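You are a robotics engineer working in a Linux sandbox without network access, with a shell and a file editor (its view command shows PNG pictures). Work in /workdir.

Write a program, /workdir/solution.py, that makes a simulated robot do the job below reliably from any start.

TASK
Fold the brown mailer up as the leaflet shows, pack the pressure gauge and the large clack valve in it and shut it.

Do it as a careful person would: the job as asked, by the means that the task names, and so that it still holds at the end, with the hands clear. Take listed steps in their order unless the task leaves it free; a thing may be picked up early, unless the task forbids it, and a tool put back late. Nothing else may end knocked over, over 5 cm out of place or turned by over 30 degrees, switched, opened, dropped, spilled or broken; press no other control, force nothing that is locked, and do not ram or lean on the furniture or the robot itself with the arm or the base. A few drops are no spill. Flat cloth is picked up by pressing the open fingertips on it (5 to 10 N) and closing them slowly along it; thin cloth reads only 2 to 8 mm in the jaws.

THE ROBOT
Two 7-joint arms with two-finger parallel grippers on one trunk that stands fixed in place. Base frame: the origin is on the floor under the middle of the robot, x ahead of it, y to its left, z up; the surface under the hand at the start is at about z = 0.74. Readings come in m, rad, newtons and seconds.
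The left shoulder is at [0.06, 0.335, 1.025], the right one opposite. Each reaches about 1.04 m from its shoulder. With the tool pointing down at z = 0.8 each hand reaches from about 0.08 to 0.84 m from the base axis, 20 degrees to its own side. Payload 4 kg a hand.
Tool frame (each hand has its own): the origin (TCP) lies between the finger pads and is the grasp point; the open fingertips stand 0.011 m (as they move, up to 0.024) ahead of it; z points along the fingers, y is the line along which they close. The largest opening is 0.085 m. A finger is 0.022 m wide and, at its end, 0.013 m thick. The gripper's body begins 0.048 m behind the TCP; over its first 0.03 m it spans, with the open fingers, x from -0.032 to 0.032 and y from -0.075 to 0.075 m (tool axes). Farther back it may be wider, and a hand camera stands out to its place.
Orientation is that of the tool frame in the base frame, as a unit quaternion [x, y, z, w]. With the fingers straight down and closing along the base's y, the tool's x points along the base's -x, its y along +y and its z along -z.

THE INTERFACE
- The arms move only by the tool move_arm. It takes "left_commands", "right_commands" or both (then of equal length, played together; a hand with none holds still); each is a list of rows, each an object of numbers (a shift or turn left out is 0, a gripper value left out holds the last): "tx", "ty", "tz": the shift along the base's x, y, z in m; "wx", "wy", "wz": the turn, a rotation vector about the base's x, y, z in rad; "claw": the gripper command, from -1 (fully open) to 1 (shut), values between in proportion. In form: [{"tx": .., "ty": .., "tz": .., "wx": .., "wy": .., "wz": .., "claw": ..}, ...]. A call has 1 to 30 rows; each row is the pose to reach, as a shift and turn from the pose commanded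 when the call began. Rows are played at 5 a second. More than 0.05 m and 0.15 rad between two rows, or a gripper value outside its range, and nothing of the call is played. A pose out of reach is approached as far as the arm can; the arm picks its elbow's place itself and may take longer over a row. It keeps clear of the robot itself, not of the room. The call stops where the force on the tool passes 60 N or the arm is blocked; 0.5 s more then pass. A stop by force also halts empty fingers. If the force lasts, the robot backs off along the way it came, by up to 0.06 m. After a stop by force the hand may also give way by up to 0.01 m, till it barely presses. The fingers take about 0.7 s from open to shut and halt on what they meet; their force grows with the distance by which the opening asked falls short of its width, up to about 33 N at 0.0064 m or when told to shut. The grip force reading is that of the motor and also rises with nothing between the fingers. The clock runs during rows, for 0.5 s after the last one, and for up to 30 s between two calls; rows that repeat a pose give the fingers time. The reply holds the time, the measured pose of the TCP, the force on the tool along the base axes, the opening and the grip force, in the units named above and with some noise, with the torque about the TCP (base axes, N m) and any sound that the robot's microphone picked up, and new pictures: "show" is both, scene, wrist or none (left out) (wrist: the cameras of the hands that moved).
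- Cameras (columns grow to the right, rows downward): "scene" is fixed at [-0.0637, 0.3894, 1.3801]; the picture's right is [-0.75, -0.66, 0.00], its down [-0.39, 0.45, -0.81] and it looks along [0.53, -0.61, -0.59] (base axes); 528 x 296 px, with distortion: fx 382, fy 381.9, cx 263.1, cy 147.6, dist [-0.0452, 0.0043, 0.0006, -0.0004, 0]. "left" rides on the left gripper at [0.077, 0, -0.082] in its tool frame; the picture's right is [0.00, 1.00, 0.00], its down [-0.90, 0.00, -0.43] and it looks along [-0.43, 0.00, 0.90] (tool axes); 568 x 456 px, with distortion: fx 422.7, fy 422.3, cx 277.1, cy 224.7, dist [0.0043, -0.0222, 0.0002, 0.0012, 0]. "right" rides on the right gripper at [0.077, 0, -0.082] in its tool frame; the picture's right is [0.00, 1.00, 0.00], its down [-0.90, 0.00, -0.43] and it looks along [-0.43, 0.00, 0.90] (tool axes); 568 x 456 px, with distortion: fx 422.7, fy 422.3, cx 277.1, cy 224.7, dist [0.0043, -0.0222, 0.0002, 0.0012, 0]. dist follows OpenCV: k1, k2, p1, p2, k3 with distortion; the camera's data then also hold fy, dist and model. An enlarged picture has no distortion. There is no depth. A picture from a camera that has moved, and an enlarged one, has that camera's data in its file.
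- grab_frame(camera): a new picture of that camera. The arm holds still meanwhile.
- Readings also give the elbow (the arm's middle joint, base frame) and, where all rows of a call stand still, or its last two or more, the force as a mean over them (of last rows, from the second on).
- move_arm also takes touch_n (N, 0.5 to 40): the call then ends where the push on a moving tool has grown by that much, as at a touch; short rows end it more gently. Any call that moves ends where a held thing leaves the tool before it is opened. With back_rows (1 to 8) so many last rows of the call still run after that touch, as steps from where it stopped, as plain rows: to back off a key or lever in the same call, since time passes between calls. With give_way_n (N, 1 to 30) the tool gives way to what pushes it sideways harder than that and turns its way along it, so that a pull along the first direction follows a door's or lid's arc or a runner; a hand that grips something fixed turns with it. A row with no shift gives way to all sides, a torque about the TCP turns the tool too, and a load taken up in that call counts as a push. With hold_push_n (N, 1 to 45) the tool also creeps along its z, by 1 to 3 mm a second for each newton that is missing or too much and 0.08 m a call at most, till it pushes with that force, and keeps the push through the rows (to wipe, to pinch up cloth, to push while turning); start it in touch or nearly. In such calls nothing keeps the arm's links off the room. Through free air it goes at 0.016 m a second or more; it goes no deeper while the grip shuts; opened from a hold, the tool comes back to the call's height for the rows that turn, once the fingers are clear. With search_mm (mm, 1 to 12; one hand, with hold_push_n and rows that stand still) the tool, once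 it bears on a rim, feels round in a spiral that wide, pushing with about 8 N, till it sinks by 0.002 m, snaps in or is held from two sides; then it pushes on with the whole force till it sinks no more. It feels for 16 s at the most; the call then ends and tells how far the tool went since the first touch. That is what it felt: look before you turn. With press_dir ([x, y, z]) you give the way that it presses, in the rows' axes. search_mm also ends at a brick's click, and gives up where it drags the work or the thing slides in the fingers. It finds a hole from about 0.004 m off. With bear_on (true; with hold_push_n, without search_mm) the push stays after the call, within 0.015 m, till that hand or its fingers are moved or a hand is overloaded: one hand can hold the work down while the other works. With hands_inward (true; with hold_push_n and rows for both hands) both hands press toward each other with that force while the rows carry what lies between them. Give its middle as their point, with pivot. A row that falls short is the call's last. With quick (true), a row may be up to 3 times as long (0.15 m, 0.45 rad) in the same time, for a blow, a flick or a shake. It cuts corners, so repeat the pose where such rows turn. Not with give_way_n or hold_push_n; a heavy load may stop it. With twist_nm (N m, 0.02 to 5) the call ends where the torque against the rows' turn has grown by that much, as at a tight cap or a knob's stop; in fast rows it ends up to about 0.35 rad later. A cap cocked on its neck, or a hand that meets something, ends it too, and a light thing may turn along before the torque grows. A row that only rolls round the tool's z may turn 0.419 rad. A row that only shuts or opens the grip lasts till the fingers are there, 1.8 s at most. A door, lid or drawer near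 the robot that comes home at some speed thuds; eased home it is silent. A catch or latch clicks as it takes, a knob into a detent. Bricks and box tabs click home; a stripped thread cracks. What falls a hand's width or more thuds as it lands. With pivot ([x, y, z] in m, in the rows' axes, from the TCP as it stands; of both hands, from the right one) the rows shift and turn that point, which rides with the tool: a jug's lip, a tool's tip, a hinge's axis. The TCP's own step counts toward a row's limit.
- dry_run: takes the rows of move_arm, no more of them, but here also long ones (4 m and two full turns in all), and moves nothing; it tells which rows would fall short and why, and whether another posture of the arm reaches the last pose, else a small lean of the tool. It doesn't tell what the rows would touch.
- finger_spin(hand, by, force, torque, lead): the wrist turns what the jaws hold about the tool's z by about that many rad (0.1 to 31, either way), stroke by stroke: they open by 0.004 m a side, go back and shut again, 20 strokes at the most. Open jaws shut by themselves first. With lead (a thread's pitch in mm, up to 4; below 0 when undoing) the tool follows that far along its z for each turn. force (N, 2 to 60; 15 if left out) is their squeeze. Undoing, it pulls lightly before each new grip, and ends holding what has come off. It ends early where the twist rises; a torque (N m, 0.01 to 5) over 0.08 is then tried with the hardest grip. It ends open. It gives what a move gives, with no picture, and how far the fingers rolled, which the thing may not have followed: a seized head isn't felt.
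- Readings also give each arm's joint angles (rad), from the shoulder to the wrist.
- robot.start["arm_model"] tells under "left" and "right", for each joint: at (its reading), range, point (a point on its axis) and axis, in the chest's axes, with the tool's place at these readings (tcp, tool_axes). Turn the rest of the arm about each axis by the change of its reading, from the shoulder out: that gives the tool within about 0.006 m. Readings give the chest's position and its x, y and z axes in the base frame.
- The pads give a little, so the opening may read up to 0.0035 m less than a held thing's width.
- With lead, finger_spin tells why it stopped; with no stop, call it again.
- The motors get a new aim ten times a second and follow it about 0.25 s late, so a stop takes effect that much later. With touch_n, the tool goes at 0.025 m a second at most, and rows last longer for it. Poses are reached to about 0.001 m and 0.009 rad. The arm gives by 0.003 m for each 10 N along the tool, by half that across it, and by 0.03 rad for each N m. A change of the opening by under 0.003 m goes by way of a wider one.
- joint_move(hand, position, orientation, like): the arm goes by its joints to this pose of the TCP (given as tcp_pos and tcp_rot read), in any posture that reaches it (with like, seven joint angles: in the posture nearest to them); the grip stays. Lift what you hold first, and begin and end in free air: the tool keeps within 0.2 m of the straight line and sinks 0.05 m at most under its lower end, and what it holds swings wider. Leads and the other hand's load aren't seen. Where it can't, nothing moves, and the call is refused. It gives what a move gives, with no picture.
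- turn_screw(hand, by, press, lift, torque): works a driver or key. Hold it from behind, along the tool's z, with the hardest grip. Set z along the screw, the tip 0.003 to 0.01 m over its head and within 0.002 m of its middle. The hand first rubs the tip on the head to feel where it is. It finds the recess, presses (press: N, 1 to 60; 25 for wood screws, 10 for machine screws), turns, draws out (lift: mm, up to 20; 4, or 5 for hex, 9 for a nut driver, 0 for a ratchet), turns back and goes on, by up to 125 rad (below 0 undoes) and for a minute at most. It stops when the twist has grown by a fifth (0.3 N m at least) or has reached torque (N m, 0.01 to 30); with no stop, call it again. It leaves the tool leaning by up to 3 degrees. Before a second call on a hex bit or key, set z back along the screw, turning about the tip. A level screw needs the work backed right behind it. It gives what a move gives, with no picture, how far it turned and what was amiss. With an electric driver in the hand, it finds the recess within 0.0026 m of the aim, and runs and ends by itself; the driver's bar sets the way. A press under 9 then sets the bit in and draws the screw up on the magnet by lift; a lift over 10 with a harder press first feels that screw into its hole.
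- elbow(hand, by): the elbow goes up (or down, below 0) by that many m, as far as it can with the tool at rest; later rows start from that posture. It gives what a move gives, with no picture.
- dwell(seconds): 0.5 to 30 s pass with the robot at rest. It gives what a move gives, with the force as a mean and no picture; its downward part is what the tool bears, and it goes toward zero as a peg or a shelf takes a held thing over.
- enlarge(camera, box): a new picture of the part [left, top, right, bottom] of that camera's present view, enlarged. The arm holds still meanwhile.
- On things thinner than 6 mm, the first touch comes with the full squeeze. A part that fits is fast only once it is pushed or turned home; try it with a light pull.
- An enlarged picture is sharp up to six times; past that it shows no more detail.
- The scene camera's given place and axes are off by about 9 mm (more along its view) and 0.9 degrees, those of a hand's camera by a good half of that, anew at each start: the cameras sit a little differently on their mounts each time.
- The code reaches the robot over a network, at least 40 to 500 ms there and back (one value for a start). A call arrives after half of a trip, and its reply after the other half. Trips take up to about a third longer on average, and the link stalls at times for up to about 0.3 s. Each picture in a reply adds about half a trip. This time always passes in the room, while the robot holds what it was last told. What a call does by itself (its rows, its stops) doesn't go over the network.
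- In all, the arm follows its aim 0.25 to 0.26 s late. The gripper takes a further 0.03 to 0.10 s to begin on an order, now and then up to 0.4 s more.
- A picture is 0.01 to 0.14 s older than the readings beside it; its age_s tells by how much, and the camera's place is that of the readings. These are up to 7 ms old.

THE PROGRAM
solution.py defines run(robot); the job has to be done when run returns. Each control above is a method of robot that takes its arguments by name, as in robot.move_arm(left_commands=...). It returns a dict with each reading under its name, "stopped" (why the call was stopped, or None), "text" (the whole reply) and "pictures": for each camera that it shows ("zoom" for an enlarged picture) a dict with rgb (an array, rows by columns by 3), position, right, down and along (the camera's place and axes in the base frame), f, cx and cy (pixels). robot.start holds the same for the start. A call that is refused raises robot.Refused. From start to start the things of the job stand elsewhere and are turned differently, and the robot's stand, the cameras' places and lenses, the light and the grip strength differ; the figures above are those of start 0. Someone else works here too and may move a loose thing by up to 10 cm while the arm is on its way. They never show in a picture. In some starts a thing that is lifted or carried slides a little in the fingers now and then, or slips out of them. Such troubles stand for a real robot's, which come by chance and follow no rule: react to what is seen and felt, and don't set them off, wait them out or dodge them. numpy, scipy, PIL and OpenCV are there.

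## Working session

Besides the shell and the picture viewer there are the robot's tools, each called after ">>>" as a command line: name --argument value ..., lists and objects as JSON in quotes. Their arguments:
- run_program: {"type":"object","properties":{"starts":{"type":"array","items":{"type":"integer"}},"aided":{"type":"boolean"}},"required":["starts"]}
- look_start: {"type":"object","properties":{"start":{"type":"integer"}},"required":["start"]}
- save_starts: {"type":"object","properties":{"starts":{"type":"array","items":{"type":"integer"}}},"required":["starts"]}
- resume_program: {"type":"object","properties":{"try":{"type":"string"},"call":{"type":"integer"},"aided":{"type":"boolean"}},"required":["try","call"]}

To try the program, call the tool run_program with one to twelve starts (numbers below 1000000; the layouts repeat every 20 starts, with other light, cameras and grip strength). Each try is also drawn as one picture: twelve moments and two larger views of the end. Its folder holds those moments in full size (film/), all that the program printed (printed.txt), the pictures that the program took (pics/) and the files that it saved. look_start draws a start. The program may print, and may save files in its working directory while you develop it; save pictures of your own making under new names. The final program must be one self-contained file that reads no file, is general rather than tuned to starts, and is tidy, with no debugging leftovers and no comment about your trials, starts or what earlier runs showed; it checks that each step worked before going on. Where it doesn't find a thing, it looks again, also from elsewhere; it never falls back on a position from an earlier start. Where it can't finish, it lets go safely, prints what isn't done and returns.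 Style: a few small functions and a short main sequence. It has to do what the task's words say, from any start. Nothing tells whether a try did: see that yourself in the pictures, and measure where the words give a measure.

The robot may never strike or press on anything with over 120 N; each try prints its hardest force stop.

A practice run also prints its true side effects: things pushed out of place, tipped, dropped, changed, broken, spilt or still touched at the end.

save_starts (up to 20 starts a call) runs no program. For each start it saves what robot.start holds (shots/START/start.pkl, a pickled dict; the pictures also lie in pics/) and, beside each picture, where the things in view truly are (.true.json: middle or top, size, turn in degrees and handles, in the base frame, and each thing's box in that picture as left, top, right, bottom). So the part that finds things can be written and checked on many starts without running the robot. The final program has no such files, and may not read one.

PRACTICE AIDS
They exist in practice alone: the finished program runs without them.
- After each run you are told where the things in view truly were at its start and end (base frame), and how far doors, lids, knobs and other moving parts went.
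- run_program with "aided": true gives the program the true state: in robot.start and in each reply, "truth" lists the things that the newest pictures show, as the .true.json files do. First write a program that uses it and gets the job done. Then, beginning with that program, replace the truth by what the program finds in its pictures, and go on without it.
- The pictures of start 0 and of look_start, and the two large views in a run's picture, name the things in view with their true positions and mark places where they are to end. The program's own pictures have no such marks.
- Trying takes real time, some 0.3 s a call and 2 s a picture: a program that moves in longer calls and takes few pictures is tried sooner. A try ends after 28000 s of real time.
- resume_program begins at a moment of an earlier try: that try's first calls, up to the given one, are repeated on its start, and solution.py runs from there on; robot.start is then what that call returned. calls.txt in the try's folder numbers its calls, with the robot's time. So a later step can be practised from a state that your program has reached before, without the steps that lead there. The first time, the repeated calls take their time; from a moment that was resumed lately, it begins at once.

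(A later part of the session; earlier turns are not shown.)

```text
truly, parts that move: brown mailer right back ear turns from 90 (shut) to 0 (open) degrees: 0 at the start, -27.7 to 148.5 on the way, 89.4 at the end; brown mailer right lid wing turns from 90 (shut) to 0 (open) degrees: 0 at the start, 0 to 154.6 on the way, 89.4 at the end; brown mailer right wall top turns from 90 (shut) to 0 (open) degrees: -0 at the start, -1.4 to 97.7 on the way, 90.7 at the end; brown mailer right outer wall turns from 90 (shut) to 0 (open) degrees: -0 at the start, -0.1 to 90.4 on the way, 89.5 at the end; brown mailer right inner wall turns from 90 (shut) to 0 (open) degrees: -0 at the start, -0 to 99 on the way, 88.6 at the end; brown mailer back wall turns from 90 (shut) to 0 (open) degrees: -0 at the start, -0 to 147.8 on the way, 91.3 at the end; brown mailer lid turns from 90 (shut) to 0 (open) degrees: -0 at the start, -1.3 to 90.2 on the way, 90.1 at the end; brown mailer right front ear turns from 90 (shut) to 0 (open) degrees: -0 at the start, -27.9 to 148.7 on the way, 89.4 at the end
The mailer is folded, packed and shut.

start 81: the program ran to its end; ended at 690 s after 268 calls; force stops 0; side effects: none; picture: runs/073_start81/film.png
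truly, at the start (base frame, m): brown mailer middle [0.432, -0.122, 0.741], turned -120.0 degrees; pressure gauge middle [0.436, 0.228, 0.748], turned -113.0 degrees; brown mailer inside top [0.436, -0.124, 0.743], turned -120.0 degrees; large clack valve middle [0.585, 0.238, 0.749], turned -48.0 degrees; brown mailer back wall middle [0.503, -0.164, 0.741], turned to -0.0 degrees (shut 90.0, open 0.0); brown mailer lid middle [0.573, -0.204, 0.741], turned to -0.0 degrees (shut 90.0, open 0.0); brown mailer right back ear middle [0.45, -0.251, 0.741], turned to 0.0 degrees (shut 90.0, open 0.0); brown mailer right lid wing middle [0.525, -0.286, 0.741], turned to 0.0 degrees (shut 90.0, open 0.0); brown mailer right outer wall middle [0.375, -0.22, 0.741], turned to -0.0 degrees (shut 90.0, open 0.0); brown mailer left back ear middle [0.554, -0.074, 0.741], turned to 0.0 degrees (shut 90.0, open 0.0); brown mailer tuck flap middle [0.639, -0.243, 0.741], turned to -0.0 degrees (shut 90.0, open 0.0); brown mailer left lid wing middle [0.62, -0.123, 0.741], turned to 0.0 degrees (shut 90.0, open 0.0); brown mailer right wall top middle [0.358, -0.249, 0.741], turned to -0.0 degrees (shut 90.0, open 0.0); brown mailer left outer wall middle [0.49, -0.024, 0.741], turned to -0.0 degrees (shut 90.0, open 0.0); brown mailer front wall middle [0.362, -0.081, 0.741], turned to 0.0 degrees (shut 90.0, open 0.0); brown mailer right front ear middle [0.311, -0.169, 0.741], turned to -0.0 degrees (shut 90.0, open 0.0)
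truly, at the end (base frame, m): brown mailer middle [0.432, -0.13, 0.741], turned -92.0 degrees; brown mailer left wall top middle [0.434, -0.05, 0.803], turned to 82.2 degrees (shut 90.0, open 0.0); brown mailer left outer wall middle [0.435, -0.046, 0.772], turned to 89.6 degrees (shut 90.0, open 0.0); brown mailer left lid wing middle [0.435, -0.059, 0.779], turned to 92.0 degrees (shut 90.0, open 0.0); brown mailer left inner wall middle [0.434, -0.053, 0.774], turned to 97.0 degrees (shut 90.0, open 0.0); brown mailer left front ear middle [0.404, -0.049, 0.772], turned to 89.4 degrees (shut 90.0, open 0.0); brown mailer lid middle [0.432, -0.13, 0.801], turned to 90.3 degrees (shut 90.0, open 0.0); brown mailer tuck flap middle [0.383, -0.128, 0.773], turned to 89.1 degrees (shut 90.0, open 0.0); brown mailer back wall middle [0.483, -0.131, 0.772], turned to 91.3 degrees (shut 90.0, open 0.0); brown mailer front wall middle [0.379, -0.128, 0.772], turned to 86.2 degrees (shut 90.0, open 0.0); brown mailer right wall top middle [0.43, -0.21, 0.803], turned to 86.2 degrees (shut 90.0, open 0.0); brown mailer right front ear middle [0.399, -0.209, 0.772], turned to 89.4 degrees (shut 90.0, open 0.0); brown mailer right outer wall middle [0.43, -0.213, 0.772], turned to 89.6 degrees (shut 90.0, open 0.0); brown mailer right inner wall middle [0.43, -0.206, 0.773], turned to 93.1 degrees (shut 90.0, open 0.0); green t-shirt middle [0.457, -0.559, 0.773]; mailer leaflet middle [0.827, -0.09, 0.873], turned -90.0 degrees
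truly, parts that move: brown mailer back wall turns from 90 (shut) to 0 (open) degrees: -0 at the start, -0 to 147.8 on the way, 91.3 at the end; brown mailer lid turns from 90 (shut) to 0 (open) degrees: -0 at the start, -0.8 to 90.4 on the way, 90.3 at the end; brown mailer right back ear turns from 90 (shut) to 0 (open) degrees: 0 at the start, -27.7 to 153 on the way, 89.4 at the end; brown mailer right lid wing turns from 90 (shut) to 0 (open) degrees: 0 at the start, 0 to 155.8 on the way, 90.4 at the end; brown mailer right outer wall turns from 90 (shut) to 0 (open) degrees: -0 at the start, -0.1 to 90.4 on the way, 89.6 at the end; brown mailer left back ear turns from 90 (shut) to 0 (open) degrees: 0 at the start, -27.7 to 152.4 on the way, 89.5 at the end; brown mailer tuck flap turns from 90 (shut) to 0 (open) degrees: -0 at the start, -0 to 110.4 on the way, 89.1 at the end; brown mailer left lid wing turns from 90 (shut) to 0 (open) degrees: 0 at the start, 0 to 172 on the way, 92 at the end
The mailer is folded, packed and shut.

start 82: the program ran to its end; ended at 752 s after 302 calls; force stops 0; side effects: none; picture: runs/073_start82/film.png
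truly, at the start (base frame, m): brown mailer middle [0.353, -0.259, 0.741], turned -111.0 degrees; pressure gauge middle [0.372, 0.082, 0.748], turned -174.0 degrees; brown mailer inside top [0.357, -0.261, 0.743], turned -111.0 degrees; large clack valve middle [0.431, 0.149, 0.749], turned 23.0 degrees; brown mailer right lid wing middle [0.472, -0.405, 0.741], turned to 0.0 degrees (shut 90.0, open 0.0); brown mailer lid middle [0.505, -0.317, 0.741], turned to -0.0 degrees (shut 90.0, open 0.0); brown mailer tuck flap middle [0.577, -0.344, 0.741], turned to -0.0 degrees (shut 90.0, open 0.0); brown mailer right back ear middle [0.392, -0.383, 0.741], turned to 0.0 degrees (shut 90.0, open 0.0); brown mailer back wall middle [0.43, -0.288, 0.741], turned to -0.0 degrees (shut 90.0, open 0.0); whistle bowl middle [0.527, 0.245, 0.799], turned -90.0 degrees; brown mailer left lid wing middle [0.539, -0.228, 0.741], turned to 0.0 degrees (shut 90.0, open 0.0); brown mailer left inner wall middle [0.417, -0.09, 0.741], turned to -0.0 degrees (shut 90.0, open 0.0); brown mailer right outer wall middle [0.313, -0.366, 0.741], turned to -0.0 degrees (shut 90.0, open 0.0); brown mailer left back ear middle [0.465, -0.192, 0.741], turned to 0.0 degrees (shut 90.0, open 0.0); whistle disc middle [0.459, 0.243, 0.758], turned -90.0 degrees; brown mailer left wall top middle [0.406, -0.121, 0.741], turned to -0.0 degrees (shut 90.0, open 0.0)
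truly, at the end (base frame, m): brown mailer middle [0.43, -0.129, 0.741], turned -91.0 degrees; brown mailer left wall top middle [0.431, -0.049, 0.803], turned to 83.3 degrees (shut 90.0, open 0.0); brown mailer left lid wing middle [0.432, -0.057, 0.779], turned to 89.6 degrees (shut 90.0, open 0.0); brown mailer left outer wall middle [0.431, -0.046, 0.772], turned to 89.6 degrees (shut 90.0, open 0.0); brown mailer left inner wall middle [0.431, -0.053, 0.774], turned to 96.0 degrees (shut 90.0, open 0.0); brown mailer left front ear middle [0.4, -0.048, 0.772], turned to 89.4 degrees (shut 90.0, open 0.0); brown mailer lid middle [0.43, -0.129, 0.801], turned to 90.6 degrees (shut 90.0, open 0.0); brown mailer tuck flap middle [0.381, -0.128, 0.772], turned to 88.9 degrees (shut 90.0, open 0.0); brown mailer back wall middle [0.48, -0.13, 0.772], turned to 91.3 degrees (shut 90.0, open 0.0); brown mailer front wall middle [0.376, -0.128, 0.772], turned to 85.8 degrees (shut 90.0, open 0.0); brown mailer right wall top middle [0.428, -0.209, 0.803], turned to 88.1 degrees (shut 90.0, open 0.0); brown mailer right front ear middle [0.397, -0.209, 0.772], turned to 89.4 degrees (shut 90.0, open 0.0); brown mailer right outer wall middle [0.428, -0.213, 0.772], turned to 89.5 degrees (shut 90.0, open 0.0); brown mailer right inner wall middle [0.428, -0.206, 0.773], turned to 91.2 degrees (shut 90.0, open 0.0); whistle disc middle [0.459, 0.243, 0.758], turned -90.0 degrees; whistle bowl middle [0.527, 0.245, 0.799], turned -90.0 degrees
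truly, parts that move: brown mailer right lid wing turns from 90 (shut) to 0 (open) degrees: 0 at the start, 0 to 154.7 on the way, 89.3 at the end; brown mailer lid turns from 90 (shut) to 0 (open) degrees: -0 at the start, -1 to 90.6 on the way, 90.6 at the end; brown mailer tuck flap turns from 90 (shut) to 0 (open) degrees: -0 at the start, -0 to 111.9 on the way, 88.9 at the end; brown mailer right back ear turns from 90 (shut) to 0 (open) degrees: 0 at the start, -27.8 to 151.7 on the way, 89.4 at the end; brown mailer back wall turns from 90 (shut) to 0 (open) degrees: -0 at the start, -0 to 148.4 on the way, 91.3 at the end; brown mailer left lid wing turns from 90 (shut) to 0 (open) degrees: 0 at the start, 0 to 172 on the way, 89.6 at the end; brown mailer left inner wall turns from 90 (shut) to 0 (open) degrees: -0 at the start, -0 to 100 on the way, 96 at the end; brown mailer right outer wall turns from 90 (shut) to 0 (open) degrees: -0 at the start, -0.1 to 90.4 on the way, 89.5 at the end
The mailer is folded, packed and shut.

start 83: the program ran to its end; ended at 728 s after 291 calls; force stops 0; side effects: none; picture: runs/073_start83/film.png
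truly, at the start (base frame, m): brown mailer middle [0.481, -0.114, 0.741], turned -103.0 degrees; pressure gauge middle [0.705, 0.145, 0.748], turned 177.0 degrees; brown mailer inside top [0.485, -0.115, 0.743], turned -103.0 degrees; large clack valve middle [0.428, 0.094, 0.749], turned -97.0 degrees; whistle disc middle [0.559, 0.293, 0.758], turned -90.0 degrees; whistle bowl middle [0.627, 0.295, 0.799], turned -90.0 degrees; copper washer middle [0.563, 0.35, 0.759], turned -90.0 degrees; brown mailer right back ear middle [0.537, -0.232, 0.741], turned to 0.0 degrees (shut 90.0, open 0.0); brown mailer right outer wall middle [0.456, -0.225, 0.741], turned to -0.0 degrees (shut 90.0, open 0.0); brown mailer back wall middle [0.561, -0.132, 0.741], turned to -0.0 degrees (shut 90.0, open 0.0); whistle bell middle [0.633, 0.365, 0.773], turned -90.0 degrees; brown mailer right wall top middle [0.448, -0.258, 0.741], turned to -0.0 degrees (shut 90.0, open 0.0); brown mailer right inner wall middle [0.441, -0.29, 0.741], turned to -0.0 degrees (shut 90.0, open 0.0); brown mailer right lid wing middle [0.619, -0.242, 0.741], turned to 0.0 degrees (shut 90.0, open 0.0); valve bonnet middle [0.563, 0.415, 0.768], turned -90.0 degrees; brown mailer left inner wall middle [0.522, 0.062, 0.741], turned to -0.0 degrees (shut 90.0, open 0.0)
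truly, at the end (base frame, m): brown mailer middle [0.427, -0.125, 0.741], turned -92.0 degrees; brown mailer left wall top middle [0.43, -0.045, 0.803], turned to 84.7 degrees (shut 90.0, open 0.0); brown mailer left lid wing middle [0.431, -0.053, 0.779], turned to 89.1 degrees (shut 90.0, open 0.0); brown mailer left outer wall middle [0.431, -0.042, 0.772], turned to 89.6 degrees (shut 90.0, open 0.0); brown mailer left inner wall middle [0.43, -0.049, 0.773], turned to 94.6 degrees (shut 90.0, open 0.0); brown mailer left front ear middle [0.4, -0.044, 0.772], turned to 89.4 degrees (shut 90.0, open 0.0); brown mailer lid middle [0.428, -0.125, 0.801], turned to 90.4 degrees (shut 90.0, open 0.0); brown mailer tuck flap middle [0.378, -0.123, 0.773], turned to 89.0 degrees (shut 90.0, open 0.0); brown mailer back wall middle [0.478, -0.127, 0.772], turned to 91.3 degrees (shut 90.0, open 0.0); brown mailer front wall middle [0.374, -0.123, 0.772], turned to 86.0 degrees (shut 90.0, open 0.0); brown mailer right wall top middle [0.424, -0.205, 0.802], turned to 92.4 degrees (shut 90.0, open 0.0); brown mailer right front ear middle [0.393, -0.204, 0.772], turned to 89.4 degrees (shut 90.0, open 0.0); brown mailer right outer wall middle [0.424, -0.209, 0.772], turned to 89.6 degrees (shut 90.0, open 0.0); brown mailer right inner wall middle [0.425, -0.202, 0.773], turned to 86.9 degrees (shut 90.0, open 0.0); whistle bowl middle [0.627, 0.295, 0.799], turned -90.0 degrees; whistle bell middle [0.633, 0.365, 0.773], turned -90.0 degrees
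truly, parts that move: brown mailer right back ear turns from 90 (shut) to 0 (open) degrees: 0 at the start, -23.5 to 152.6 on the way, 89.4 at the end; brown mailer right outer wall turns from 90 (shut) to 0 (open) degrees: -0 at the start, -0 to 90.5 on the way, 89.6 at the end; brown mailer back wall turns from 90 (shut) to 0 (open) degrees: -0 at the start, -0 to 146.4 on the way, 91.3 at the end; brown mailer right wall top turns from 90 (shut) to 0 (open) degrees: -0 at the start, -0.9 to 97.6 on the way, 92.4 at the end; brown mailer right inner wall turns from 90 (shut) to 0 (open) degrees: -0 at the start, -0 to 106.5 on the way, 86.9 at the end; brown mailer right lid wing turns from 90 (shut) to 0 (open) degrees: 0 at the start, 0 to 155.1 on the way, 89.8 at the end; brown mailer left inner wall turns from 90 (shut) to 0 (open) degrees: -0 at the start, -0 to 109.6 on the way, 94.6 at the end; brown mailer right front ear turns from 90 (shut) to 0 (open) degrees: -0 at the start, -27.9 to 150.9 on the way, 89.4 at the end
The mailer is folded, packed and shut.

start 84: the program ran to its end; ended at 903 s after 323 calls; force stops 0; side effects: none; picture: runs/073_start84/film.png
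truly, at the start (base frame, m): brown mailer middle [0.408, -0.259, 0.741], turned -99.0 degrees; pressure gauge middle [0.456, 0.113, 0.748], turned -128.0 degrees; brown mailer inside top [0.412, -0.26, 0.743], turned -99.0 degrees; large clack valve middle [0.393, 0.026, 0.749], turned -164.0 degrees; brown mailer right back ear middle [0.472, -0.373, 0.741], turned to 0.0 degrees (shut 90.0, open 0.0); brown mailer right lid wing middle [0.554, -0.378, 0.741], turned to 0.0 degrees (shut 90.0, open 0.0); brown mailer right outer wall middle [0.391, -0.372, 0.741], turned to -0.0 degrees (shut 90.0, open 0.0); brown mailer right wall top middle [0.386, -0.405, 0.741], turned to -0.0 degrees (shut 90.0, open 0.0); brown mailer back wall middle [0.49, -0.272, 0.741], turned to -0.0 degrees (shut 90.0, open 0.0); brown mailer right inner wall middle [0.381, -0.438, 0.741], turned to -0.0 degrees (shut 90.0, open 0.0); brown mailer lid middle [0.569, -0.284, 0.741], turned to -0.0 degrees (shut 90.0, open 0.0); brown mailer tuck flap middle [0.645, -0.296, 0.741], turned to -0.0 degrees (shut 90.0, open 0.0); brown mailer right front ear middle [0.313, -0.348, 0.741], turned to -0.0 degrees (shut 90.0, open 0.0); brown mailer front wall middle [0.328, -0.247, 0.741], turned to 0.0 degrees (shut 90.0, open 0.0); brown mailer left lid wing middle [0.584, -0.191, 0.741], turned to 0.0 degrees (shut 90.0, open 0.0); brown mailer left back ear middle [0.504, -0.171, 0.741], turned to 0.0 degrees (shut 90.0, open 0.0)
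truly, at the end (base frame, m): brown mailer middle [0.401, -0.126, 0.741], turned -91.0 degrees; brown mailer left wall top middle [0.402, -0.046, 0.803], turned to 87.0 degrees (shut 90.0, open 0.0); brown mailer left outer wall middle [0.402, -0.043, 0.772], turned to 89.5 degrees (shut 90.0, open 0.0); brown mailer left lid wing middle [0.403, -0.054, 0.778], turned to 90.1 degrees (shut 90.0, open 0.0); brown mailer left inner wall middle [0.402, -0.05, 0.773], turned to 92.3 degrees (shut 90.0, open 0.0); brown mailer left front ear middle [0.371, -0.046, 0.772], turned to 89.4 degrees (shut 90.0, open 0.0); brown mailer lid middle [0.401, -0.126, 0.8], turned to 91.3 degrees (shut 90.0, open 0.0); brown mailer back wall middle [0.452, -0.127, 0.772], turned to 91.3 degrees (shut 90.0, open 0.0); brown mailer tuck flap middle [0.352, -0.126, 0.771], turned to 88.2 degrees (shut 90.0, open 0.0); brown mailer front wall middle [0.347, -0.126, 0.772], turned to 86.2 degrees (shut 90.0, open 0.0); brown mailer right wall top middle [0.4, -0.206, 0.803], turned to 90.2 degrees (shut 90.0, open 0.0); brown mailer right front ear middle [0.369, -0.206, 0.772], turned to 89.4 degrees (shut 90.0, open 0.0); brown mailer right outer wall middle [0.4, -0.21, 0.772], turned to 89.5 degrees (shut 90.0, open 0.0); brown mailer right inner wall middle [0.4, -0.203, 0.773], turned to 89.2 degrees (shut 90.0, open 0.0); valve bonnet middle [0.413, 0.365, 0.768], turned -90.0 degrees; whistle parts board middle [0.449, 0.415, 0.753], turned -90.0 degrees
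truly, parts that move: brown mailer right back ear turns from 90 (shut) to 0 (open) degrees: 0 at the start, -27.8 to 149.5 on the way, 89.4 at the end; brown mailer right lid wing turns from 90 (shut) to 0 (open) degrees: 0 at the start, 0 to 154.9 on the way, 90.1 at the end; brown mailer right outer wall turns from 90 (shut) to 0 (open) degrees: -0 at the start, -0 to 90.4 on the way, 89.5 at the end; brown mailer right wall top turns from 90 (shut) to 0 (open) degrees: -0 at the start, -1.5 to 97.8 on the way, 90.2 at the end; brown mailer back wall turns from 90 (shut) to 0 (open) degrees: -0 at the start, -0 to 148.3 on the way, 91.3 at the end; brown mailer right inner wall turns from 90 (shut) to 0 (open) degrees: -0 at the start, -0 to 104.3 on the way, 89.2 at the end; brown mailer lid turns from 90 (shut) to 0 (open) degrees: -0 at the start, -1 to 91.4 on the way, 91.3 at the end; brown mailer tuck flap turns from 90 (shut) to 0 (open) degrees: -0 at the start, -0 to 110.6 on the way, 88.2 at the end
The mailer is folded, packed and shut.

start 85: the program ran to its end; ended at 768 s after 277 calls; force stops 0; side effects: none; picture: runs/073_start85/film.png
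truly, at the start (base frame, m): brown mailer middle [0.456, 0.004, 0.741], turned -120.0 degrees; pressure gauge middle [0.401, 0.263, 0.748], turned -79.0 degrees; brown mailer inside top [0.459, 0.002, 0.743], turned -120.0 degrees; large clack valve middle [0.351, 0.155, 0.749], turned 26.0 degrees; brown mailer back wall middle [0.527, -0.037, 0.741], turned to -0.0 degrees (shut 90.0, open 0.0); brown mailer right outer wall middle [0.399, -0.095, 0.741], turned to -0.0 degrees (shut 90.0, open 0.0); brown mailer right back ear middle [0.475, -0.125, 0.741], turned to 0.0 degrees (shut 90.0, open 0.0); brown mailer right wall top middle [0.383, -0.125, 0.741], turned to -0.0 degrees (shut 90.0, open 0.0); brown mailer front wall middle [0.385, 0.044, 0.741], turned to 0.0 degrees (shut 90.0, open 0.0); brown mailer right front ear middle [0.335, -0.045, 0.741], turned to -0.0 degrees (shut 90.0, open 0.0); whistle bowl middle [0.527, 0.395, 0.799], turned -90.0 degrees; brown mailer right inner wall middle [0.366, -0.153, 0.741], turned to -0.0 degrees (shut 90.0, open 0.0); brown mailer lid middle [0.597, -0.076, 0.741], turned to -0.0 degrees (shut 90.0, open 0.0); brown mailer right lid wing middle [0.55, -0.158, 0.741], turned to 0.0 degrees (shut 90.0, open 0.0); whistle disc middle [0.459, 0.393, 0.758], turned -90.0 degrees; brown mailer left back ear middle [0.576, 0.053, 0.741], turned to 0.0 degrees (shut 90.0, open 0.0)
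truly, at the end (base frame, m): brown mailer left wall top middle [0.429, -0.042, 0.803], turned to 86.7 degrees (shut 90.0, open 0.0); brown mailer left lid wing middle [0.429, -0.05, 0.779], turned to 90.7 degrees (shut 90.0, open 0.0); brown mailer left outer wall middle [0.429, -0.038, 0.772], turned to 89.5 degrees (shut 90.0, open 0.0); brown mailer left front ear middle [0.397, -0.041, 0.772], turned to 89.4 degrees (shut 90.0, open 0.0); brown mailer lid middle [0.427, -0.122, 0.801], turned to 90.4 degrees (shut 90.0, open 0.0); brown mailer tuck flap middle [0.378, -0.121, 0.773], turned to 89.0 degrees (shut 90.0, open 0.0); brown mailer back wall middle [0.477, -0.123, 0.772], turned to 91.3 degrees (shut 90.0, open 0.0); brown mailer front wall middle [0.373, -0.121, 0.772], turned to 85.2 degrees (shut 90.0, open 0.0); brown mailer right wall top middle [0.425, -0.202, 0.803], turned to 86.5 degrees (shut 90.0, open 0.0); brown mailer right front ear middle [0.393, -0.201, 0.772], turned to 89.4 degrees (shut 90.0, open 0.0); brown mailer right outer wall middle [0.425, -0.205, 0.772], turned to 89.5 degrees (shut 90.0, open 0.0); brown mailer right inner wall middle [0.425, -0.198, 0.773], turned to 92.8 degrees (shut 90.0, open 0.0); green t-shirt middle [0.457, -0.559, 0.773]; whistle disc middle [0.459, 0.393, 0.758], turned -90.0 degrees; whistle bowl middle [0.527, 0.395, 0.799], turned -90.0 degrees; mailer leaflet middle [0.831, -0.109, 0.873], turned -89.0 degrees
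truly, parts that move: brown mailer back wall turns from 90 (shut) to 0 (open) degrees: -0 at the start, -0 to 147.5 on the way, 91.3 at the end; brown mailer right outer wall turns from 90 (shut) to 0 (open) degrees: -0 at the start, -0.1 to 90.4 on the way, 89.5 at the end; brown mailer right back ear turns from 90 (shut) to 0 (open) degrees: 0 at the start, -26.7 to 148.5 on the way, 89.4 at the end; brown mailer right wall top turns from 90 (shut) to 0 (open) degrees: -0 at the start, -1.4 to 97.3 on the way, 86.5 at the end; brown mailer front wall turns from 90 (shut) to 0 (open) degrees: 0 at the start, -0.1 to 147.1 on the way, 85.2 at the end; brown mailer right front ear turns from 90 (shut) to 0 (open) degrees: -0 at the start, -27.9 to 148.6 on the way, 89.4 at the end; brown mailer right inner wall turns from 90 (shut) to 0 (open) degrees: -0 at the start, -0 to 108.9 on the way, 92.8 at the end; brown mailer lid turns from 90 (shut) to 0 (open) degrees: -0 at the start, -0.9 to 90.5 on the way, 90.4 at the end
The mailer is folded, packed and shut.

start 86: the program ran to its end; ended at 754 s after 280 calls; force stops 0; side effects: none; picture: runs/073_start86/film.png
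truly, at the start (base frame, m): brown mailer middle [0.345, -0.204, 0.741], turned -68.0 degrees; pressure gauge middle [0.505, 0.029, 0.748], turned 154.0 degrees; brown mailer inside top [0.349, -0.203, 0.743], turned -68.0 degrees; large clack valve middle [0.445, 0.187, 0.749], turned -87.0 degrees; brown mailer right inner wall middle [0.413, -0.372, 0.741], turned to -0.0 degrees (shut 90.0, open 0.0); brown mailer right wall top middle [0.401, -0.341, 0.741], turned to -0.0 degrees (shut 90.0, open 0.0); brown mailer right outer wall middle [0.388, -0.31, 0.741], turned to -0.0 degrees (shut 90.0, open 0.0); brown mailer right back ear middle [0.458, -0.269, 0.741], turned to 0.0 degrees (shut 90.0, open 0.0); brown mailer left back ear middle [0.382, -0.079, 0.741], turned to 0.0 degrees (shut 90.0, open 0.0); brown mailer left inner wall middle [0.278, -0.036, 0.741], turned to -0.0 degrees (shut 90.0, open 0.0); brown mailer left lid wing middle [0.461, -0.056, 0.741], turned to 0.0 degrees (shut 90.0, open 0.0); brown mailer left wall top middle [0.29, -0.067, 0.741], turned to -0.0 degrees (shut 90.0, open 0.0); brown mailer right lid wing middle [0.531, -0.231, 0.741], turned to 0.0 degrees (shut 90.0, open 0.0); green t-shirt middle [0.407, -0.609, 0.773]; brown mailer right front ear middle [0.309, -0.329, 0.741], turned to -0.0 degrees (shut 90.0, open 0.0); brown mailer left outer wall middle [0.303, -0.098, 0.741], turned to -0.0 degrees (shut 90.0, open 0.0)
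truly, at the end (base frame, m): brown mailer middle [0.392, -0.131, 0.741], turned -89.0 degrees; brown mailer left wall top middle [0.391, -0.05, 0.803], turned to 87.6 degrees (shut 90.0, open 0.0); brown mailer left lid wing middle [0.392, -0.059, 0.779], turned to 91.1 degrees (shut 90.0, open 0.0); brown mailer left outer wall middle [0.391, -0.047, 0.772], turned to 89.5 degrees (shut 90.0, open 0.0); brown mailer left inner wall middle [0.391, -0.054, 0.773], turned to 91.7 degrees (shut 90.0, open 0.0); brown mailer lid middle [0.393, -0.131, 0.801], turned to 90.3 degrees (shut 90.0, open 0.0); brown mailer tuck flap middle [0.343, -0.132, 0.773], turned to 89.1 degrees (shut 90.0, open 0.0); brown mailer back wall middle [0.443, -0.13, 0.772], turned to 91.3 degrees (shut 90.0, open 0.0); brown mailer front wall middle [0.339, -0.132, 0.772], turned to 86.5 degrees (shut 90.0, open 0.0); brown mailer right wall top middle [0.394, -0.211, 0.803], turned to 86.5 degrees (shut 90.0, open 0.0); brown mailer right front ear middle [0.363, -0.211, 0.772], turned to 89.4 degrees (shut 90.0, open 0.0); brown mailer right outer wall middle [0.394, -0.214, 0.772], turned to 89.5 degrees (shut 90.0, open 0.0); brown mailer right inner wall middle [0.394, -0.207, 0.773], turned to 92.8 degrees (shut 90.0, open 0.0); whistle bowl middle [0.477, 0.345, 0.799], turned -90.0 degrees; green t-shirt middle [0.407, -0.609, 0.773]; mailer leaflet middle [0.773, -0.165, 0.873], turned -93.0 degrees
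truly, parts that move: brown mailer right inner wall turns from 90 (shut) to 0 (open) degrees: -0 at the start, -0 to 101.9 on the way, 92.8 at the end; brown mailer right wall top turns from 90 (shut) to 0 (open) degrees: -0 at the start, -1.5 to 97.9 on the way, 86.5 at the end; brown mailer right outer wall turns from 90 (shut) to 0 (open) degrees: -0 at the start, -0.1 to 90.2 on the way, 89.5 at the end; brown mailer right back ear turns from 90 (shut) to 0 (open) degrees: 0 at the start, -25.8 to 152.3 on the way, 89.4 at the end; brown mailer left back ear turns from 90 (shut) to 0 (open) degrees: 0 at the start, -25.8 to 151.3 on the way, 89.5 at the end; brown mailer left inner wall turns from 90 (shut) to 0 (open) degrees: -0 at the start, -0 to 100.9 on the way, 91.7 at the end; brown mailer left lid wing turns from 90 (shut) to 0 (open) degrees: 0 at the start, 0 to 172 on the way, 91.1 at the end; brown mailer left wall top turns from 90 (shut) to 0 (open) degrees: -0 at the start, -1.5 to 97.7 on the way, 87.6 at the end
The mailer is folded, packed and shut.

start 88: the program ran to its end; ended at 635 s after 259 calls; force stops 0; side effects: none; picture: runs/073_start88/film.png
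truly, at the start (base frame, m): brown mailer middle [0.313, -0.096, 0.741], turned -68.0 degrees; pressure gauge middle [0.52, 0.157, 0.748], turned -45.0 degrees; brown mailer inside top [0.316, -0.094, 0.743], turned -68.0 degrees; large clack valve middle [0.39, 0.279, 0.749], turned 11.0 degrees; brown mailer right back ear middle [0.426, -0.16, 0.741], turned to 0.0 degrees (shut 90.0, open 0.0); brown mailer right lid wing middle [0.499, -0.121, 0.741], turned to 0.0 degrees (shut 90.0, open 0.0); whistle bowl middle [0.477, 0.395, 0.799], turned -90.0 degrees; brown mailer right inner wall middle [0.382, -0.263, 0.741], turned to -0.0 degrees (shut 90.0, open 0.0); brown mailer right wall top middle [0.369, -0.232, 0.741], turned to -0.0 degrees (shut 90.0, open 0.0); brown mailer right outer wall middle [0.356, -0.201, 0.741], turned to -0.0 degrees (shut 90.0, open 0.0); whistle disc middle [0.409, 0.393, 0.758], turned -90.0 degrees; whistle bell middle [0.483, 0.465, 0.773], turned -90.0 degrees; brown mailer lid middle [0.463, -0.034, 0.741], turned to -0.0 degrees (shut 90.0, open 0.0); brown mailer back wall middle [0.389, -0.064, 0.741], turned to -0.0 degrees (shut 90.0, open 0.0); copper washer middle [0.413, 0.45, 0.759], turned -90.0 degrees; mailer leaflet middle [0.773, -0.117, 0.873], turned -91.0 degrees
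truly, at the end (base frame, m): brown mailer middle [0.387, -0.127, 0.741], turned -88.0 degrees; brown mailer left wall top middle [0.383, -0.046, 0.803], turned to 82.7 degrees (shut 90.0, open 0.0); brown mailer left lid wing middle [0.385, -0.054, 0.778], turned to 89.1 degrees (shut 90.0, open 0.0); brown mailer left outer wall middle [0.383, -0.043, 0.772], turned to 89.6 degrees (shut 90.0, open 0.0); brown mailer left inner wall middle [0.384, -0.05, 0.774], turned to 96.6 degrees (shut 90.0, open 0.0); brown mailer left front ear middle [0.352, -0.048, 0.772], turned to 89.4 degrees (shut 90.0, open 0.0); brown mailer lid middle [0.387, -0.126, 0.801], turned to 90.9 degrees (shut 90.0, open 0.0); brown mailer tuck flap middle [0.338, -0.129, 0.772], turned to 88.6 degrees (shut 90.0, open 0.0); brown mailer front wall middle [0.333, -0.129, 0.772], turned to 85.7 degrees (shut 90.0, open 0.0); brown mailer back wall middle [0.438, -0.124, 0.772], turned to 91.3 degrees (shut 90.0, open 0.0); brown mailer right wall top middle [0.39, -0.207, 0.803], turned to 87.3 degrees (shut 90.0, open 0.0); brown mailer right front ear middle [0.359, -0.208, 0.772], turned to 89.4 degrees (shut 90.0, open 0.0); brown mailer right outer wall middle [0.391, -0.21, 0.772], turned to 89.5 degrees (shut 90.0, open 0.0); brown mailer right inner wall middle [0.39, -0.203, 0.773], turned to 92.0 degrees (shut 90.0, open 0.0); green t-shirt middle [0.407, -0.559, 0.773]; whistle disc middle [0.409, 0.393, 0.758], turned -90.0 degrees
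truly, parts that move: brown mailer right back ear turns from 90 (shut) to 0 (open) degrees: 0 at the start, -27.8 to 151.8 on the way, 89.4 at the end; brown mailer right lid wing turns from 90 (shut) to 0 (open) degrees: 0 at the start, 0 to 155.7 on the way, 90 at the end; brown mailer right inner wall turns from 90 (shut) to 0 (open) degrees: -0 at the start, -0 to 109.6 on the way, 92 at the end; brown mailer right wall top turns from 90 (shut) to 0 (open) degrees: -0 at the start, -1.5 to 97.3 on the way, 87.3 at the end; brown mailer right outer wall turns from 90 (shut) to 0 (open) degrees: -0 at the start, -0.1 to 90.4 on the way, 89.5 at the end; brown mailer lid turns from 90 (shut) to 0 (open) degrees: -0 at the start, -1 to 90.9 on the way, 90.9 at the end; brown mailer back wall turns from 90 (shut) to 0 (open) degrees: -0 at the start, -0 to 148.3 on the way, 91.3 at the end; brown mailer tuck flap turns from 90 (shut) to 0 (open) degrees: -0 at the start, -0 to 111.6 on the way, 88.6 at the end
The mailer is folded, packed and shut.

start 89: the program ran to its end; ended at 941 s after 322 calls; force stops 0; side effects: none; picture: runs/073_start89/film.png
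truly, at the start (base frame, m): brown mailer middle [0.44, -0.117, 0.741], turned 144.0 degrees; pressure gauge middle [0.433, 0.112, 0.748], turned -154.0 degrees; brown mailer inside top [0.438, -0.12, 0.743], turned 144.0 degrees; large clack valve middle [0.519, 0.014, 0.749], turned 178.0 degrees; whistle bowl middle [0.577, 0.245, 0.799], turned -90.0 degrees; whistle disc middle [0.509, 0.243, 0.758], turned -90.0 degrees; whistle bell middle [0.583, 0.315, 0.773], turned -90.0 degrees; copper washer middle [0.513, 0.3, 0.759], turned -90.0 degrees; valve bonnet middle [0.513, 0.365, 0.768], turned -90.0 degrees; spacer sleeve middle [0.583, 0.38, 0.771], turned -90.0 degrees; brown mailer right front ear middle [0.405, 0.008, 0.741], turned to -0.0 degrees (shut 90.0, open 0.0); brown mailer left back ear middle [0.475, -0.243, 0.741], turned to 0.0 degrees (shut 90.0, open 0.0); brown mailer left outer wall middle [0.532, -0.185, 0.741], turned to -0.0 degrees (shut 90.0, open 0.0); brown mailer left wall top middle [0.559, -0.205, 0.741], turned to -0.0 degrees (shut 90.0, open 0.0); brown mailer left inner wall middle [0.585, -0.225, 0.741], turned to -0.0 degrees (shut 90.0, open 0.0); brown mailer front wall middle [0.489, -0.052, 0.741], turned to 0.0 degrees (shut 90.0, open 0.0)
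truly, at the end (base frame, m): brown mailer left wall top middle [0.442, -0.043, 0.803], turned to 85.9 degrees (shut 90.0, open 0.0); brown mailer left outer wall middle [0.442, -0.04, 0.772], turned to 89.6 degrees (shut 90.0, open 0.0); brown mailer left lid wing middle [0.442, -0.055, 0.779], turned to 98.7 degrees (shut 90.0, open 0.0); brown mailer left inner wall middle [0.442, -0.047, 0.773], turned to 93.4 degrees (shut 90.0, open 0.0); brown mailer left front ear middle [0.41, -0.043, 0.772], turned to 89.4 degrees (shut 90.0, open 0.0); brown mailer lid middle [0.441, -0.124, 0.801], turned to 90.6 degrees (shut 90.0, open 0.0); brown mailer tuck flap middle [0.391, -0.123, 0.772], turned to 88.8 degrees (shut 90.0, open 0.0); brown mailer back wall middle [0.491, -0.124, 0.772], turned to 91.3 degrees (shut 90.0, open 0.0); brown mailer front wall middle [0.386, -0.123, 0.772], turned to 85.1 degrees (shut 90.0, open 0.0); brown mailer right wall top middle [0.439, -0.204, 0.803], turned to 87.9 degrees (shut 90.0, open 0.0); brown mailer right front ear middle [0.408, -0.203, 0.772], turned to 89.4 degrees (shut 90.0, open 0.0); brown mailer right outer wall middle [0.439, -0.207, 0.772], turned to 89.5 degrees (shut 90.0, open 0.0); brown mailer right inner wall middle [0.439, -0.2, 0.773], turned to 91.4 degrees (shut 90.0, open 0.0); whistle parts board middle [0.549, 0.415, 0.753], turned -90.0 degrees
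truly, parts that move: brown mailer right front ear turns from 90 (shut) to 0 (open) degrees: -0 at the start, -27.9 to 151.4 on the way, 89.4 at the end; brown mailer left back ear turns from 90 (shut) to 0 (open) degrees: 0 at the start, -27.5 to 146.3 on the way, 89.5 at the end; brown mailer left outer wall turns from 90 (shut) to 0 (open) degrees: -0 at the start, -0.6 to 90.8 on the way, 89.6 at the end; brown mailer left wall top turns from 90 (shut) to 0 (open) degrees: -0 at the start, -1.1 to 95 on the way, 85.9 at the end; brown mailer left inner wall turns from 90 (shut) to 0 (open) degrees: -0 at the start, -0 to 100.9 on the way, 93.4 at the end; brown mailer front wall turns from 90 (shut) to 0 (open) degrees: 0 at the start, -0.3 to 146.4 on the way, 85.1 at the end; brown mailer left lid wing turns from 90 (shut) to 0 (open) degrees: 0 at the start, 0 to 172 on the way, 98.7 at the end; brown mailer back wall turns from 90 (shut) to 0 (open) degrees: -0 at the start, -0.2 to 147.8 on the way, 91.3 at the end
The mailer is folded, packed and shut.

start 92: the program ran to its end; ended at 757 s after 306 calls; force stops 0; side effects: none; picture: runs/073_start92/film.png
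truly, at the start (base frame, m): brown mailer middle [0.452, -0.174, 0.741], turned -1.0 degrees; pressure gauge middle [0.456, 0.136, 0.748], turned 130.0 degrees; brown mailer inside top [0.452, -0.17, 0.743], turned -1.0 degrees; large clack valve middle [0.314, 0.161, 0.749], turned -113.0 degrees; whistle bowl middle [0.477, 0.295, 0.799], turned -90.0 degrees; brown mailer tuck flap middle [0.458, 0.065, 0.741], turned to -0.0 degrees (shut 90.0, open 0.0); brown mailer right lid wing middle [0.55, -0.014, 0.741], turned to 0.0 degrees (shut 90.0, open 0.0); brown mailer lid middle [0.456, -0.012, 0.741], turned to -0.0 degrees (shut 90.0, open 0.0); whistle disc middle [0.409, 0.293, 0.758], turned -90.0 degrees; whistle bell middle [0.483, 0.365, 0.773], turned -90.0 degrees; brown mailer front wall middle [0.45, -0.256, 0.741], turned to 0.0 degrees (shut 90.0, open 0.0); brown mailer right front ear middle [0.553, -0.257, 0.741], turned to -0.0 degrees (shut 90.0, open 0.0); copper washer middle [0.413, 0.35, 0.759], turned -90.0 degrees; brown mailer right outer wall middle [0.566, -0.177, 0.741], turned to -0.0 degrees (shut 90.0, open 0.0); brown mailer left lid wing middle [0.362, -0.01, 0.741], turned to 0.0 degrees (shut 90.0, open 0.0); brown mailer right wall top middle [0.6, -0.177, 0.741], turned to -0.0 degrees (shut 90.0, open 0.0)
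truly, at the end (base frame, m): brown mailer middle [0.396, -0.12, 0.741], turned -86.0 degrees; brown mailer left wall top middle [0.39, -0.04, 0.803], turned to 86.4 degrees (shut 90.0, open 0.0); brown mailer left outer wall middle [0.39, -0.036, 0.772], turned to 89.5 degrees (shut 90.0, open 0.0); brown mailer left lid wing middle [0.392, -0.052, 0.779], turned to 101.9 degrees (shut 90.0, open 0.0); brown mailer left inner wall middle [0.39, -0.044, 0.773], turned to 92.9 degrees (shut 90.0, open 0.0); brown mailer lid middle [0.396, -0.12, 0.801], turned to 91.0 degrees (shut 90.0, open 0.0); brown mailer back wall middle [0.447, -0.116, 0.772], turned to 91.3 degrees (shut 90.0, open 0.0); brown mailer tuck flap middle [0.347, -0.124, 0.772], turned to 88.5 degrees (shut 90.0, open 0.0); brown mailer front wall middle [0.343, -0.124, 0.772], turned to 86.4 degrees (shut 90.0, open 0.0); brown mailer right wall top middle [0.402, -0.2, 0.803], turned to 84.2 degrees (shut 90.0, open 0.0); brown mailer right front ear middle [0.372, -0.202, 0.772], turned to 89.4 degrees (shut 90.0, open 0.0); brown mailer right outer wall middle [0.403, -0.203, 0.772], turned to 89.6 degrees (shut 90.0, open 0.0); brown mailer right inner wall middle [0.402, -0.196, 0.774], turned to 95.1 degrees (shut 90.0, open 0.0); whistle bowl middle [0.477, 0.295, 0.799], turned -90.0 degrees; green t-shirt middle [0.407, -0.659, 0.773]
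truly, parts that move: brown mailer tuck flap turns from 90 (shut) to 0 (open) degrees: -0 at the start, -0 to 109.9 on the way, 88.5 at the end; brown mailer right lid wing turns from 90 (shut) to 0 (open) degrees: 0 at the start, 0 to 156.8 on the way, 90.7 at the end; brown mailer lid turns from 90 (shut) to 0 (open) degrees: -0 at the start, -0.7 to 91.1 on the way, 91 at the end; brown mailer front wall turns from 90 (shut) to 0 (open) degrees: 0 at the start, -0.2 to 146.8 on the way, 86.4 at the end; brown mailer right front ear turns from 90 (shut) to 0 (open) degrees: -0 at the start, -27.9 to 151.9 on the way, 89.4 at the end; brown mailer right outer wall turns from 90 (shut) to 0 (open) degrees: -0 at the start, -0 to 90.4 on the way, 89.6 at the end; brown mailer left lid wing turns from 90 (shut) to 0 (open) degrees: 0 at the start, 0 to 172 on the way, 101.9 at the end; brown mailer right wall top turns from 90 (shut) to 0 (open) degrees: -0 at the start, -1.6 to 97.9 on the way, 84.2 at the end
The mailer is folded, packed and shut.
```

```bash
cd /workdir; cp solution.py dev/sol073.py; python3 dev/summ.py '073_start[789][892]'; python3 dev/log.py 073_start78 'STOP [^t]'; python3 dev/log.py 073_start78 'fold_flaps|shut_lid'
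```

```text
073_start78: park[26] park[43] slide[57] cb[97] 14 rf[113] 87 rb[135] 87/86/0 ears[159] 71/60/86/86/85/88 sq[184] 88/87 bend[200] 15/2/13/2 pinch[207] 78/77 sides[209] 86/87/94/95/11/12 latch[215] off4,4,1 86/86/86/93/88/92 pack[240] off-7,-1,-1 wing[286] 172/0 wing[291] 172/156 tuck[297] off1,5,1 53/3 nudge[303] off-3,9,2 97/91 shut[309] 91/88/86
073_start79: park[26] slide[40] cb[56] 14 rf[72] 87 rb[94] 87/87/0 ears[118] 70/61/85/86/85/86 sq[143] 87/88 bend[159] 12/3/13/2 pinch[166] 74/74 sides[168] 86/87/95/96/12/11 latch[174] 86/86/84/95/91/88 pack[198] off-5,0,0 wing[237] 172/0 wing[242] 172/154 tuck[248] 55/3 nudge[254] off2,5,0 89/89 shut[260] 91/88/86
073_start82: park[26] park[43] slide[64] cb[81] 14 rf[97] 86 rb[119] 86/87/0 ears[143] 71/57/86/87/86/86 sq[168] 87/88 bend[184] 14/3/12/2 pinch[191] 74/76 sides[193] 86/88/91/94/13/12 latch[198] 86/86/83/96/88/91 pack[223] off-8,0,0 wing[261] off-1,6,0 172/0 wing[266] 172/155 tuck[272] off1,6,1 54/3 nudge[278] off2,7,0 90/89 shut[284] 91/89/86
073_start88: slide[23] cb[37] 14 rf[53] 87 rb[75] 87/87/1 ears[99] 71/59/84/86/85/86 sq[124] 88/88 bend[140] 12/2/11/1 pinch[147] 74/76 sides[149] 85/88/96/95/12/11 latch[155] 86/86/82/97/88/92 pack[181] off-7,0,-1 wing[218] 172/0 wing[223] 172/156 tuck[229] off0,5,1 54/3 nudge[235] off2,6,1 89/90 shut[241] 91/89/86
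073_start89: park[26] park[43] slide[57] cb[100] 18 rf[116] off0,5,0 87 rb[139] 87/87/0 ears[163] 71/69/85/83/86/87 sq[188] 86/88 bend[204] 11/1/10/0 pinch[211] 76/76 sides[213] 85/88/92/92/15/15 latch[219] off3,4,0 85/85/86/94/88/91 pack[244] off-8,-1,-1 wing[281] 172/0 wing[286] 172/152 tuck[292] off0,6,1 53/3 nudge[298] off-2,8,2 99/89 shut[304] 91/89/85
073_start92: park[26] park[43] slide[57] cb[83] 14 rf[99] 87 rb[121] 87/87/0 ears[145] 61/72/86/85/86/85 sq[170] 88/88 bend[186] 12/2/12/2 pinch[193] 78/76 sides[195] 87/88/95/94/11/12 latch[200] 86/86/86/93/84/96 pack[227] wing[265] off0,5,0 172/0 wing[270] 172/157 tuck[276] off1,5,1 55/3 nudge[282] off-5,9,4 102/91 shut[288] 91/88/86
86 t241 crease_back:741/set_out:677/slide:657 L -143,72,0.1 g0.0 f0,-1,0 e-9,-32,1 R 143,-73,0.0 g0.0 f0,0,0 e40,11,1 | STOP row 3 (right hand): the force on the tool passed its limit at 60
150 t417 raise_back:793/release:212 L -147,-3,24.3 g83.0 f0,0,1 e-3,2,-30 | lfe=-13 lbe=-10 F=87 B=86 STOP row 4 (left hand): the held thing left the tool; the commanded p
167 t469 fold_all_ears:837/release:212 L -146,-1,19.3 g80.7 f0,1,1 e-2,-1,-35 | rfe=85 rbe=88 STOP row 4 (left hand): the held thing left the tool; the commanded p
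189 t544 release:212 R 144,2,23.8 g80.0 f1,0,0 e0,-1,-30 | B=87 F=88 lbe=86 STOP row 4 (right hand): the held thing left the tool; the commanded 
213 t613 raise_sides:914/jaws:871 L -60,-8,46.7 g51.2 f-1,-1,0 e1,0,3 R 60,-8,46.1 g51.0 f1,0,0 e-1,0,2 | rt=93 lt=92 ri=12 li=11 ro=90 lo=90 rfe=90 lfe=90 rbe=90 lbe=90 F=86 box1,3,-0.3 STOP row 8 (right hand): the held thing left the tool; the commanded 
217 t619 latch_side:928/jaws:871 L -72,-8,11.3 g27.6 f0,-1,0 | li=64 rt=97 ri=10 lt=97 box0,3,-0.3 STOP row 3 (left hand): the held thing left the tool; the commanded p
280 t730 fold_flaps:1005/locate:527/look:482 L -172,-42,210.7 g41.2 f0,1,0 e-2,-2,1 R 158,-52,220.3 g84.7 f0,0,1 | lt=86 rt=88 lfe=89 rfe=89 lo=90 ro=90 li=93 ri=92 box-7,-1,-0.5
281 t732 look:483 L -178,-29,220.6 g85.1 f-1,-1,-1 e-3,-1,1 R 164,-51,219.4 g84.7 f0,0,0 | box-7,-1,-0.5
282 t733 look:484 L -178,-29,220.6 g85.1 f-1,0,0 e-3,-1,1 R 164,-51,219.4 g84.7 f-1,0,0 | box-7,-1,-0.5 FIT 1.00 err -0.4,-0.0,0.4 FIT 1.01 err -0.3,-0.0,0.5 FIT 0.98 err -0.3,-0.0,0.5
283 t739 fold_flaps:1006 L -190,21,173.2 g45.3 f0,0,1 R 118,61,189.6 g44.7 f-1,0,0 |
284 t741 fold_flaps:1008 R 55,60,126.0 g44.7 f0,0,0 |
285 t743 fold_flaps:1009 R 53,60,123.1 g3.0 f0,-2,0 | L=4 box1,4,0.0
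286 t746 fold_wing:974 L -104,112,108.4 g60.3 f1,0,0 e1,-2,-1 | box1,4,0.1
287 t750 fold_wing:975 L -49,63,107.7 g60.4 f-2,-1,0 | lw=138 box2,4,0.2
288 t752 fold_wing:977 L -48,58,105.7 g7.3 f2,-2,0 e2,-1,0 | lw=172 box0,4,0.1
289 t754 fold_flaps:1013 R 54,60,124.0 g30.1 f0,0,0 | box0,5,1.0
290 t756 fold_flaps:1014 R 139,60,211.0 g30.1 f-1,0,-1 e1,-1,3 | box0,5,1.0
291 t758 fold_wing:974 R 105,112,109.9 g60.1 f-1,0,0 | box0,4,1.2
292 t763 fold_wing:975 R 51,62,108.1 g60.1 f2,0,0 | rw=135 box0,5,1.0
293 t768 fold_wing:977 R 50,54,106.4 g15.6 f0,3,0 | rw=156 box0,4,0.2
294 t769 leave_wing:981 R 50,54,106.4 g15.6 f0,2,0 | box0,4,0.2
295 t770 leave_wing:982 R 53,44,110.1 g50.2 f0,0,0 | rw=122 box0,6,1.2
296 t773 leave_wing:983 R 145,35,159.7 g50.2 f0,0,0 e2,-1,0 | rw=91 box2,6,2.2
297 t777 fold_tuck:998 R 46,105,249.6 g0.0 f-1,0,0 | box2,6,2.2
298 t784 fold_tuck:999 R 107,42,244.2 g0.0 f0,-1,0 | T=53 box1,5,0.8
299 t785 fold_tuck:999 R 191,27,244.8 g0.0 f1,-1,0 e2,-2,0 | box1,5,1.0
300 t786 leave_wing:981 L -48,59,106.4 g16.7 f0,1,0 | lw=157 L=1 box2,6,0.2
301 t788 leave_wing:982 L -51,45,109.9 g50.4 f1,0,0 e2,-1,0 | lw=122 box2,6,0.0
302 t790 leave_wing:983 L -142,35,159.2 g50.4 f0,-1,1 | lw=104 box-3,9,2.2
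303 t796 square_left_wing:991 L -23,24,118.9 g0.2 f0,0,-1 e2,0,0 | box-3,9,2.2
304 t799 square_left_wing:992 L -33,-37,160.1 g0.2 f-1,1,0 e2,0,1 | lw=97 box-3,9,2.2
305 t802 fold_flaps:1020 L -168,-41,201.4 g0.2 f0,-1,1 e2,-1,1 | box-3,9,2.2
306 t803 look:482 L -169,-41,208.2 g0.2 f0,-1,0 R 191,28,244.9 g0.0 f0,0,0 | box-3,9,2.2
307 t805 look:483 L -173,-29,221.3 g84.7 f0,0,0 e2,-1,1 R 165,-52,220.5 g85.2 f1,1,-1 | box-3,9,2.2
308 t806 look:484 L -173,-29,221.3 g84.7 f0,0,1 e2,-1,1 R 165,-52,220.5 g85.2 f0,0,0 | box-3,9,2.2 FIT 0.93 err -0.5,-0.2,0.5 FIT 0.93 err -0.6,-0.2,0.5 FIT 0.93 err -0.5,-0.2,0.5
309 t814 shut_lid:1047/hold:204 L -128,-5,181.0 g29.6 f0,0,0 |
310 t818 hold:204 L -86,-13,69.4 g29.6 f0,1,0 e0,2,-2 |
311 t820 hold:205 L -86,-12,63.4 g29.6 f0,1,1 e1,3,9 | STOP touch
312 t822 hold:207 L -84,-12,63.0 g29.7 f-1,-1,17 |
313 t824 shut_lid:1048 R 159,1,249.3 g85.2 f0,0,0 |
314 t827 start_lid:1034 R 33,76,211.1 g42.4 f0,0,0 |
315 t832 start_lid:1036 R 31,17,140.2 g42.9 f-3,-2,6 e-1,-2,2 | T=105 L=30 B=88
316 t838 shut_lid:1050 R 32,-24,81.0 g42.9 f0,-3,1 e0,-2,-1 | T=95 L=77
317 t840 shut_lid:1052 R 32,-31,75.6 g42.2 f1,0,3 | L=80 box1,1,0.3
318 t842 shut_lid:1054 R 31,-53,77.0 g85.3 f-1,0,0 | box1,1,0.3
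319 t844 shut_lid:1056 R 31,-60,62.4 g85.3 f1,1,2 | T=88 L=91 box1,1,0.3
320 t851 dwell:200 L -84,-12,62.8 g29.7 f-2,0,18 R 31,-61,62.3 g85.3 f0,0,1 | box1,1,0.3
321 t853 shut_lid:1059 R 32,-61,72.2 g85.3 f1,0,1 | box1,1,0.3
322 t856 shut_lid:1060 R 200,-60,250.7 g85.3 f0,0,-1 | B=90 box1,1,0.3
323 t858 release:212 L -86,-13,96.7 g29.4 f0,0,0 e-2,-1,-11 | box1,1,0.3
324 t859 release:214 L -117,-14,136.0 g29.4 f0,0,0 | box1,1,0.3
325 t864 shut_lid:1062 L -151,0,170.6 g85.1 f1,0,1 | box1,1,0.3
326 t864 shut_lid:1063 L -151,0,170.6 g85.1 f-1,0,1 | box1,1,0.3
```

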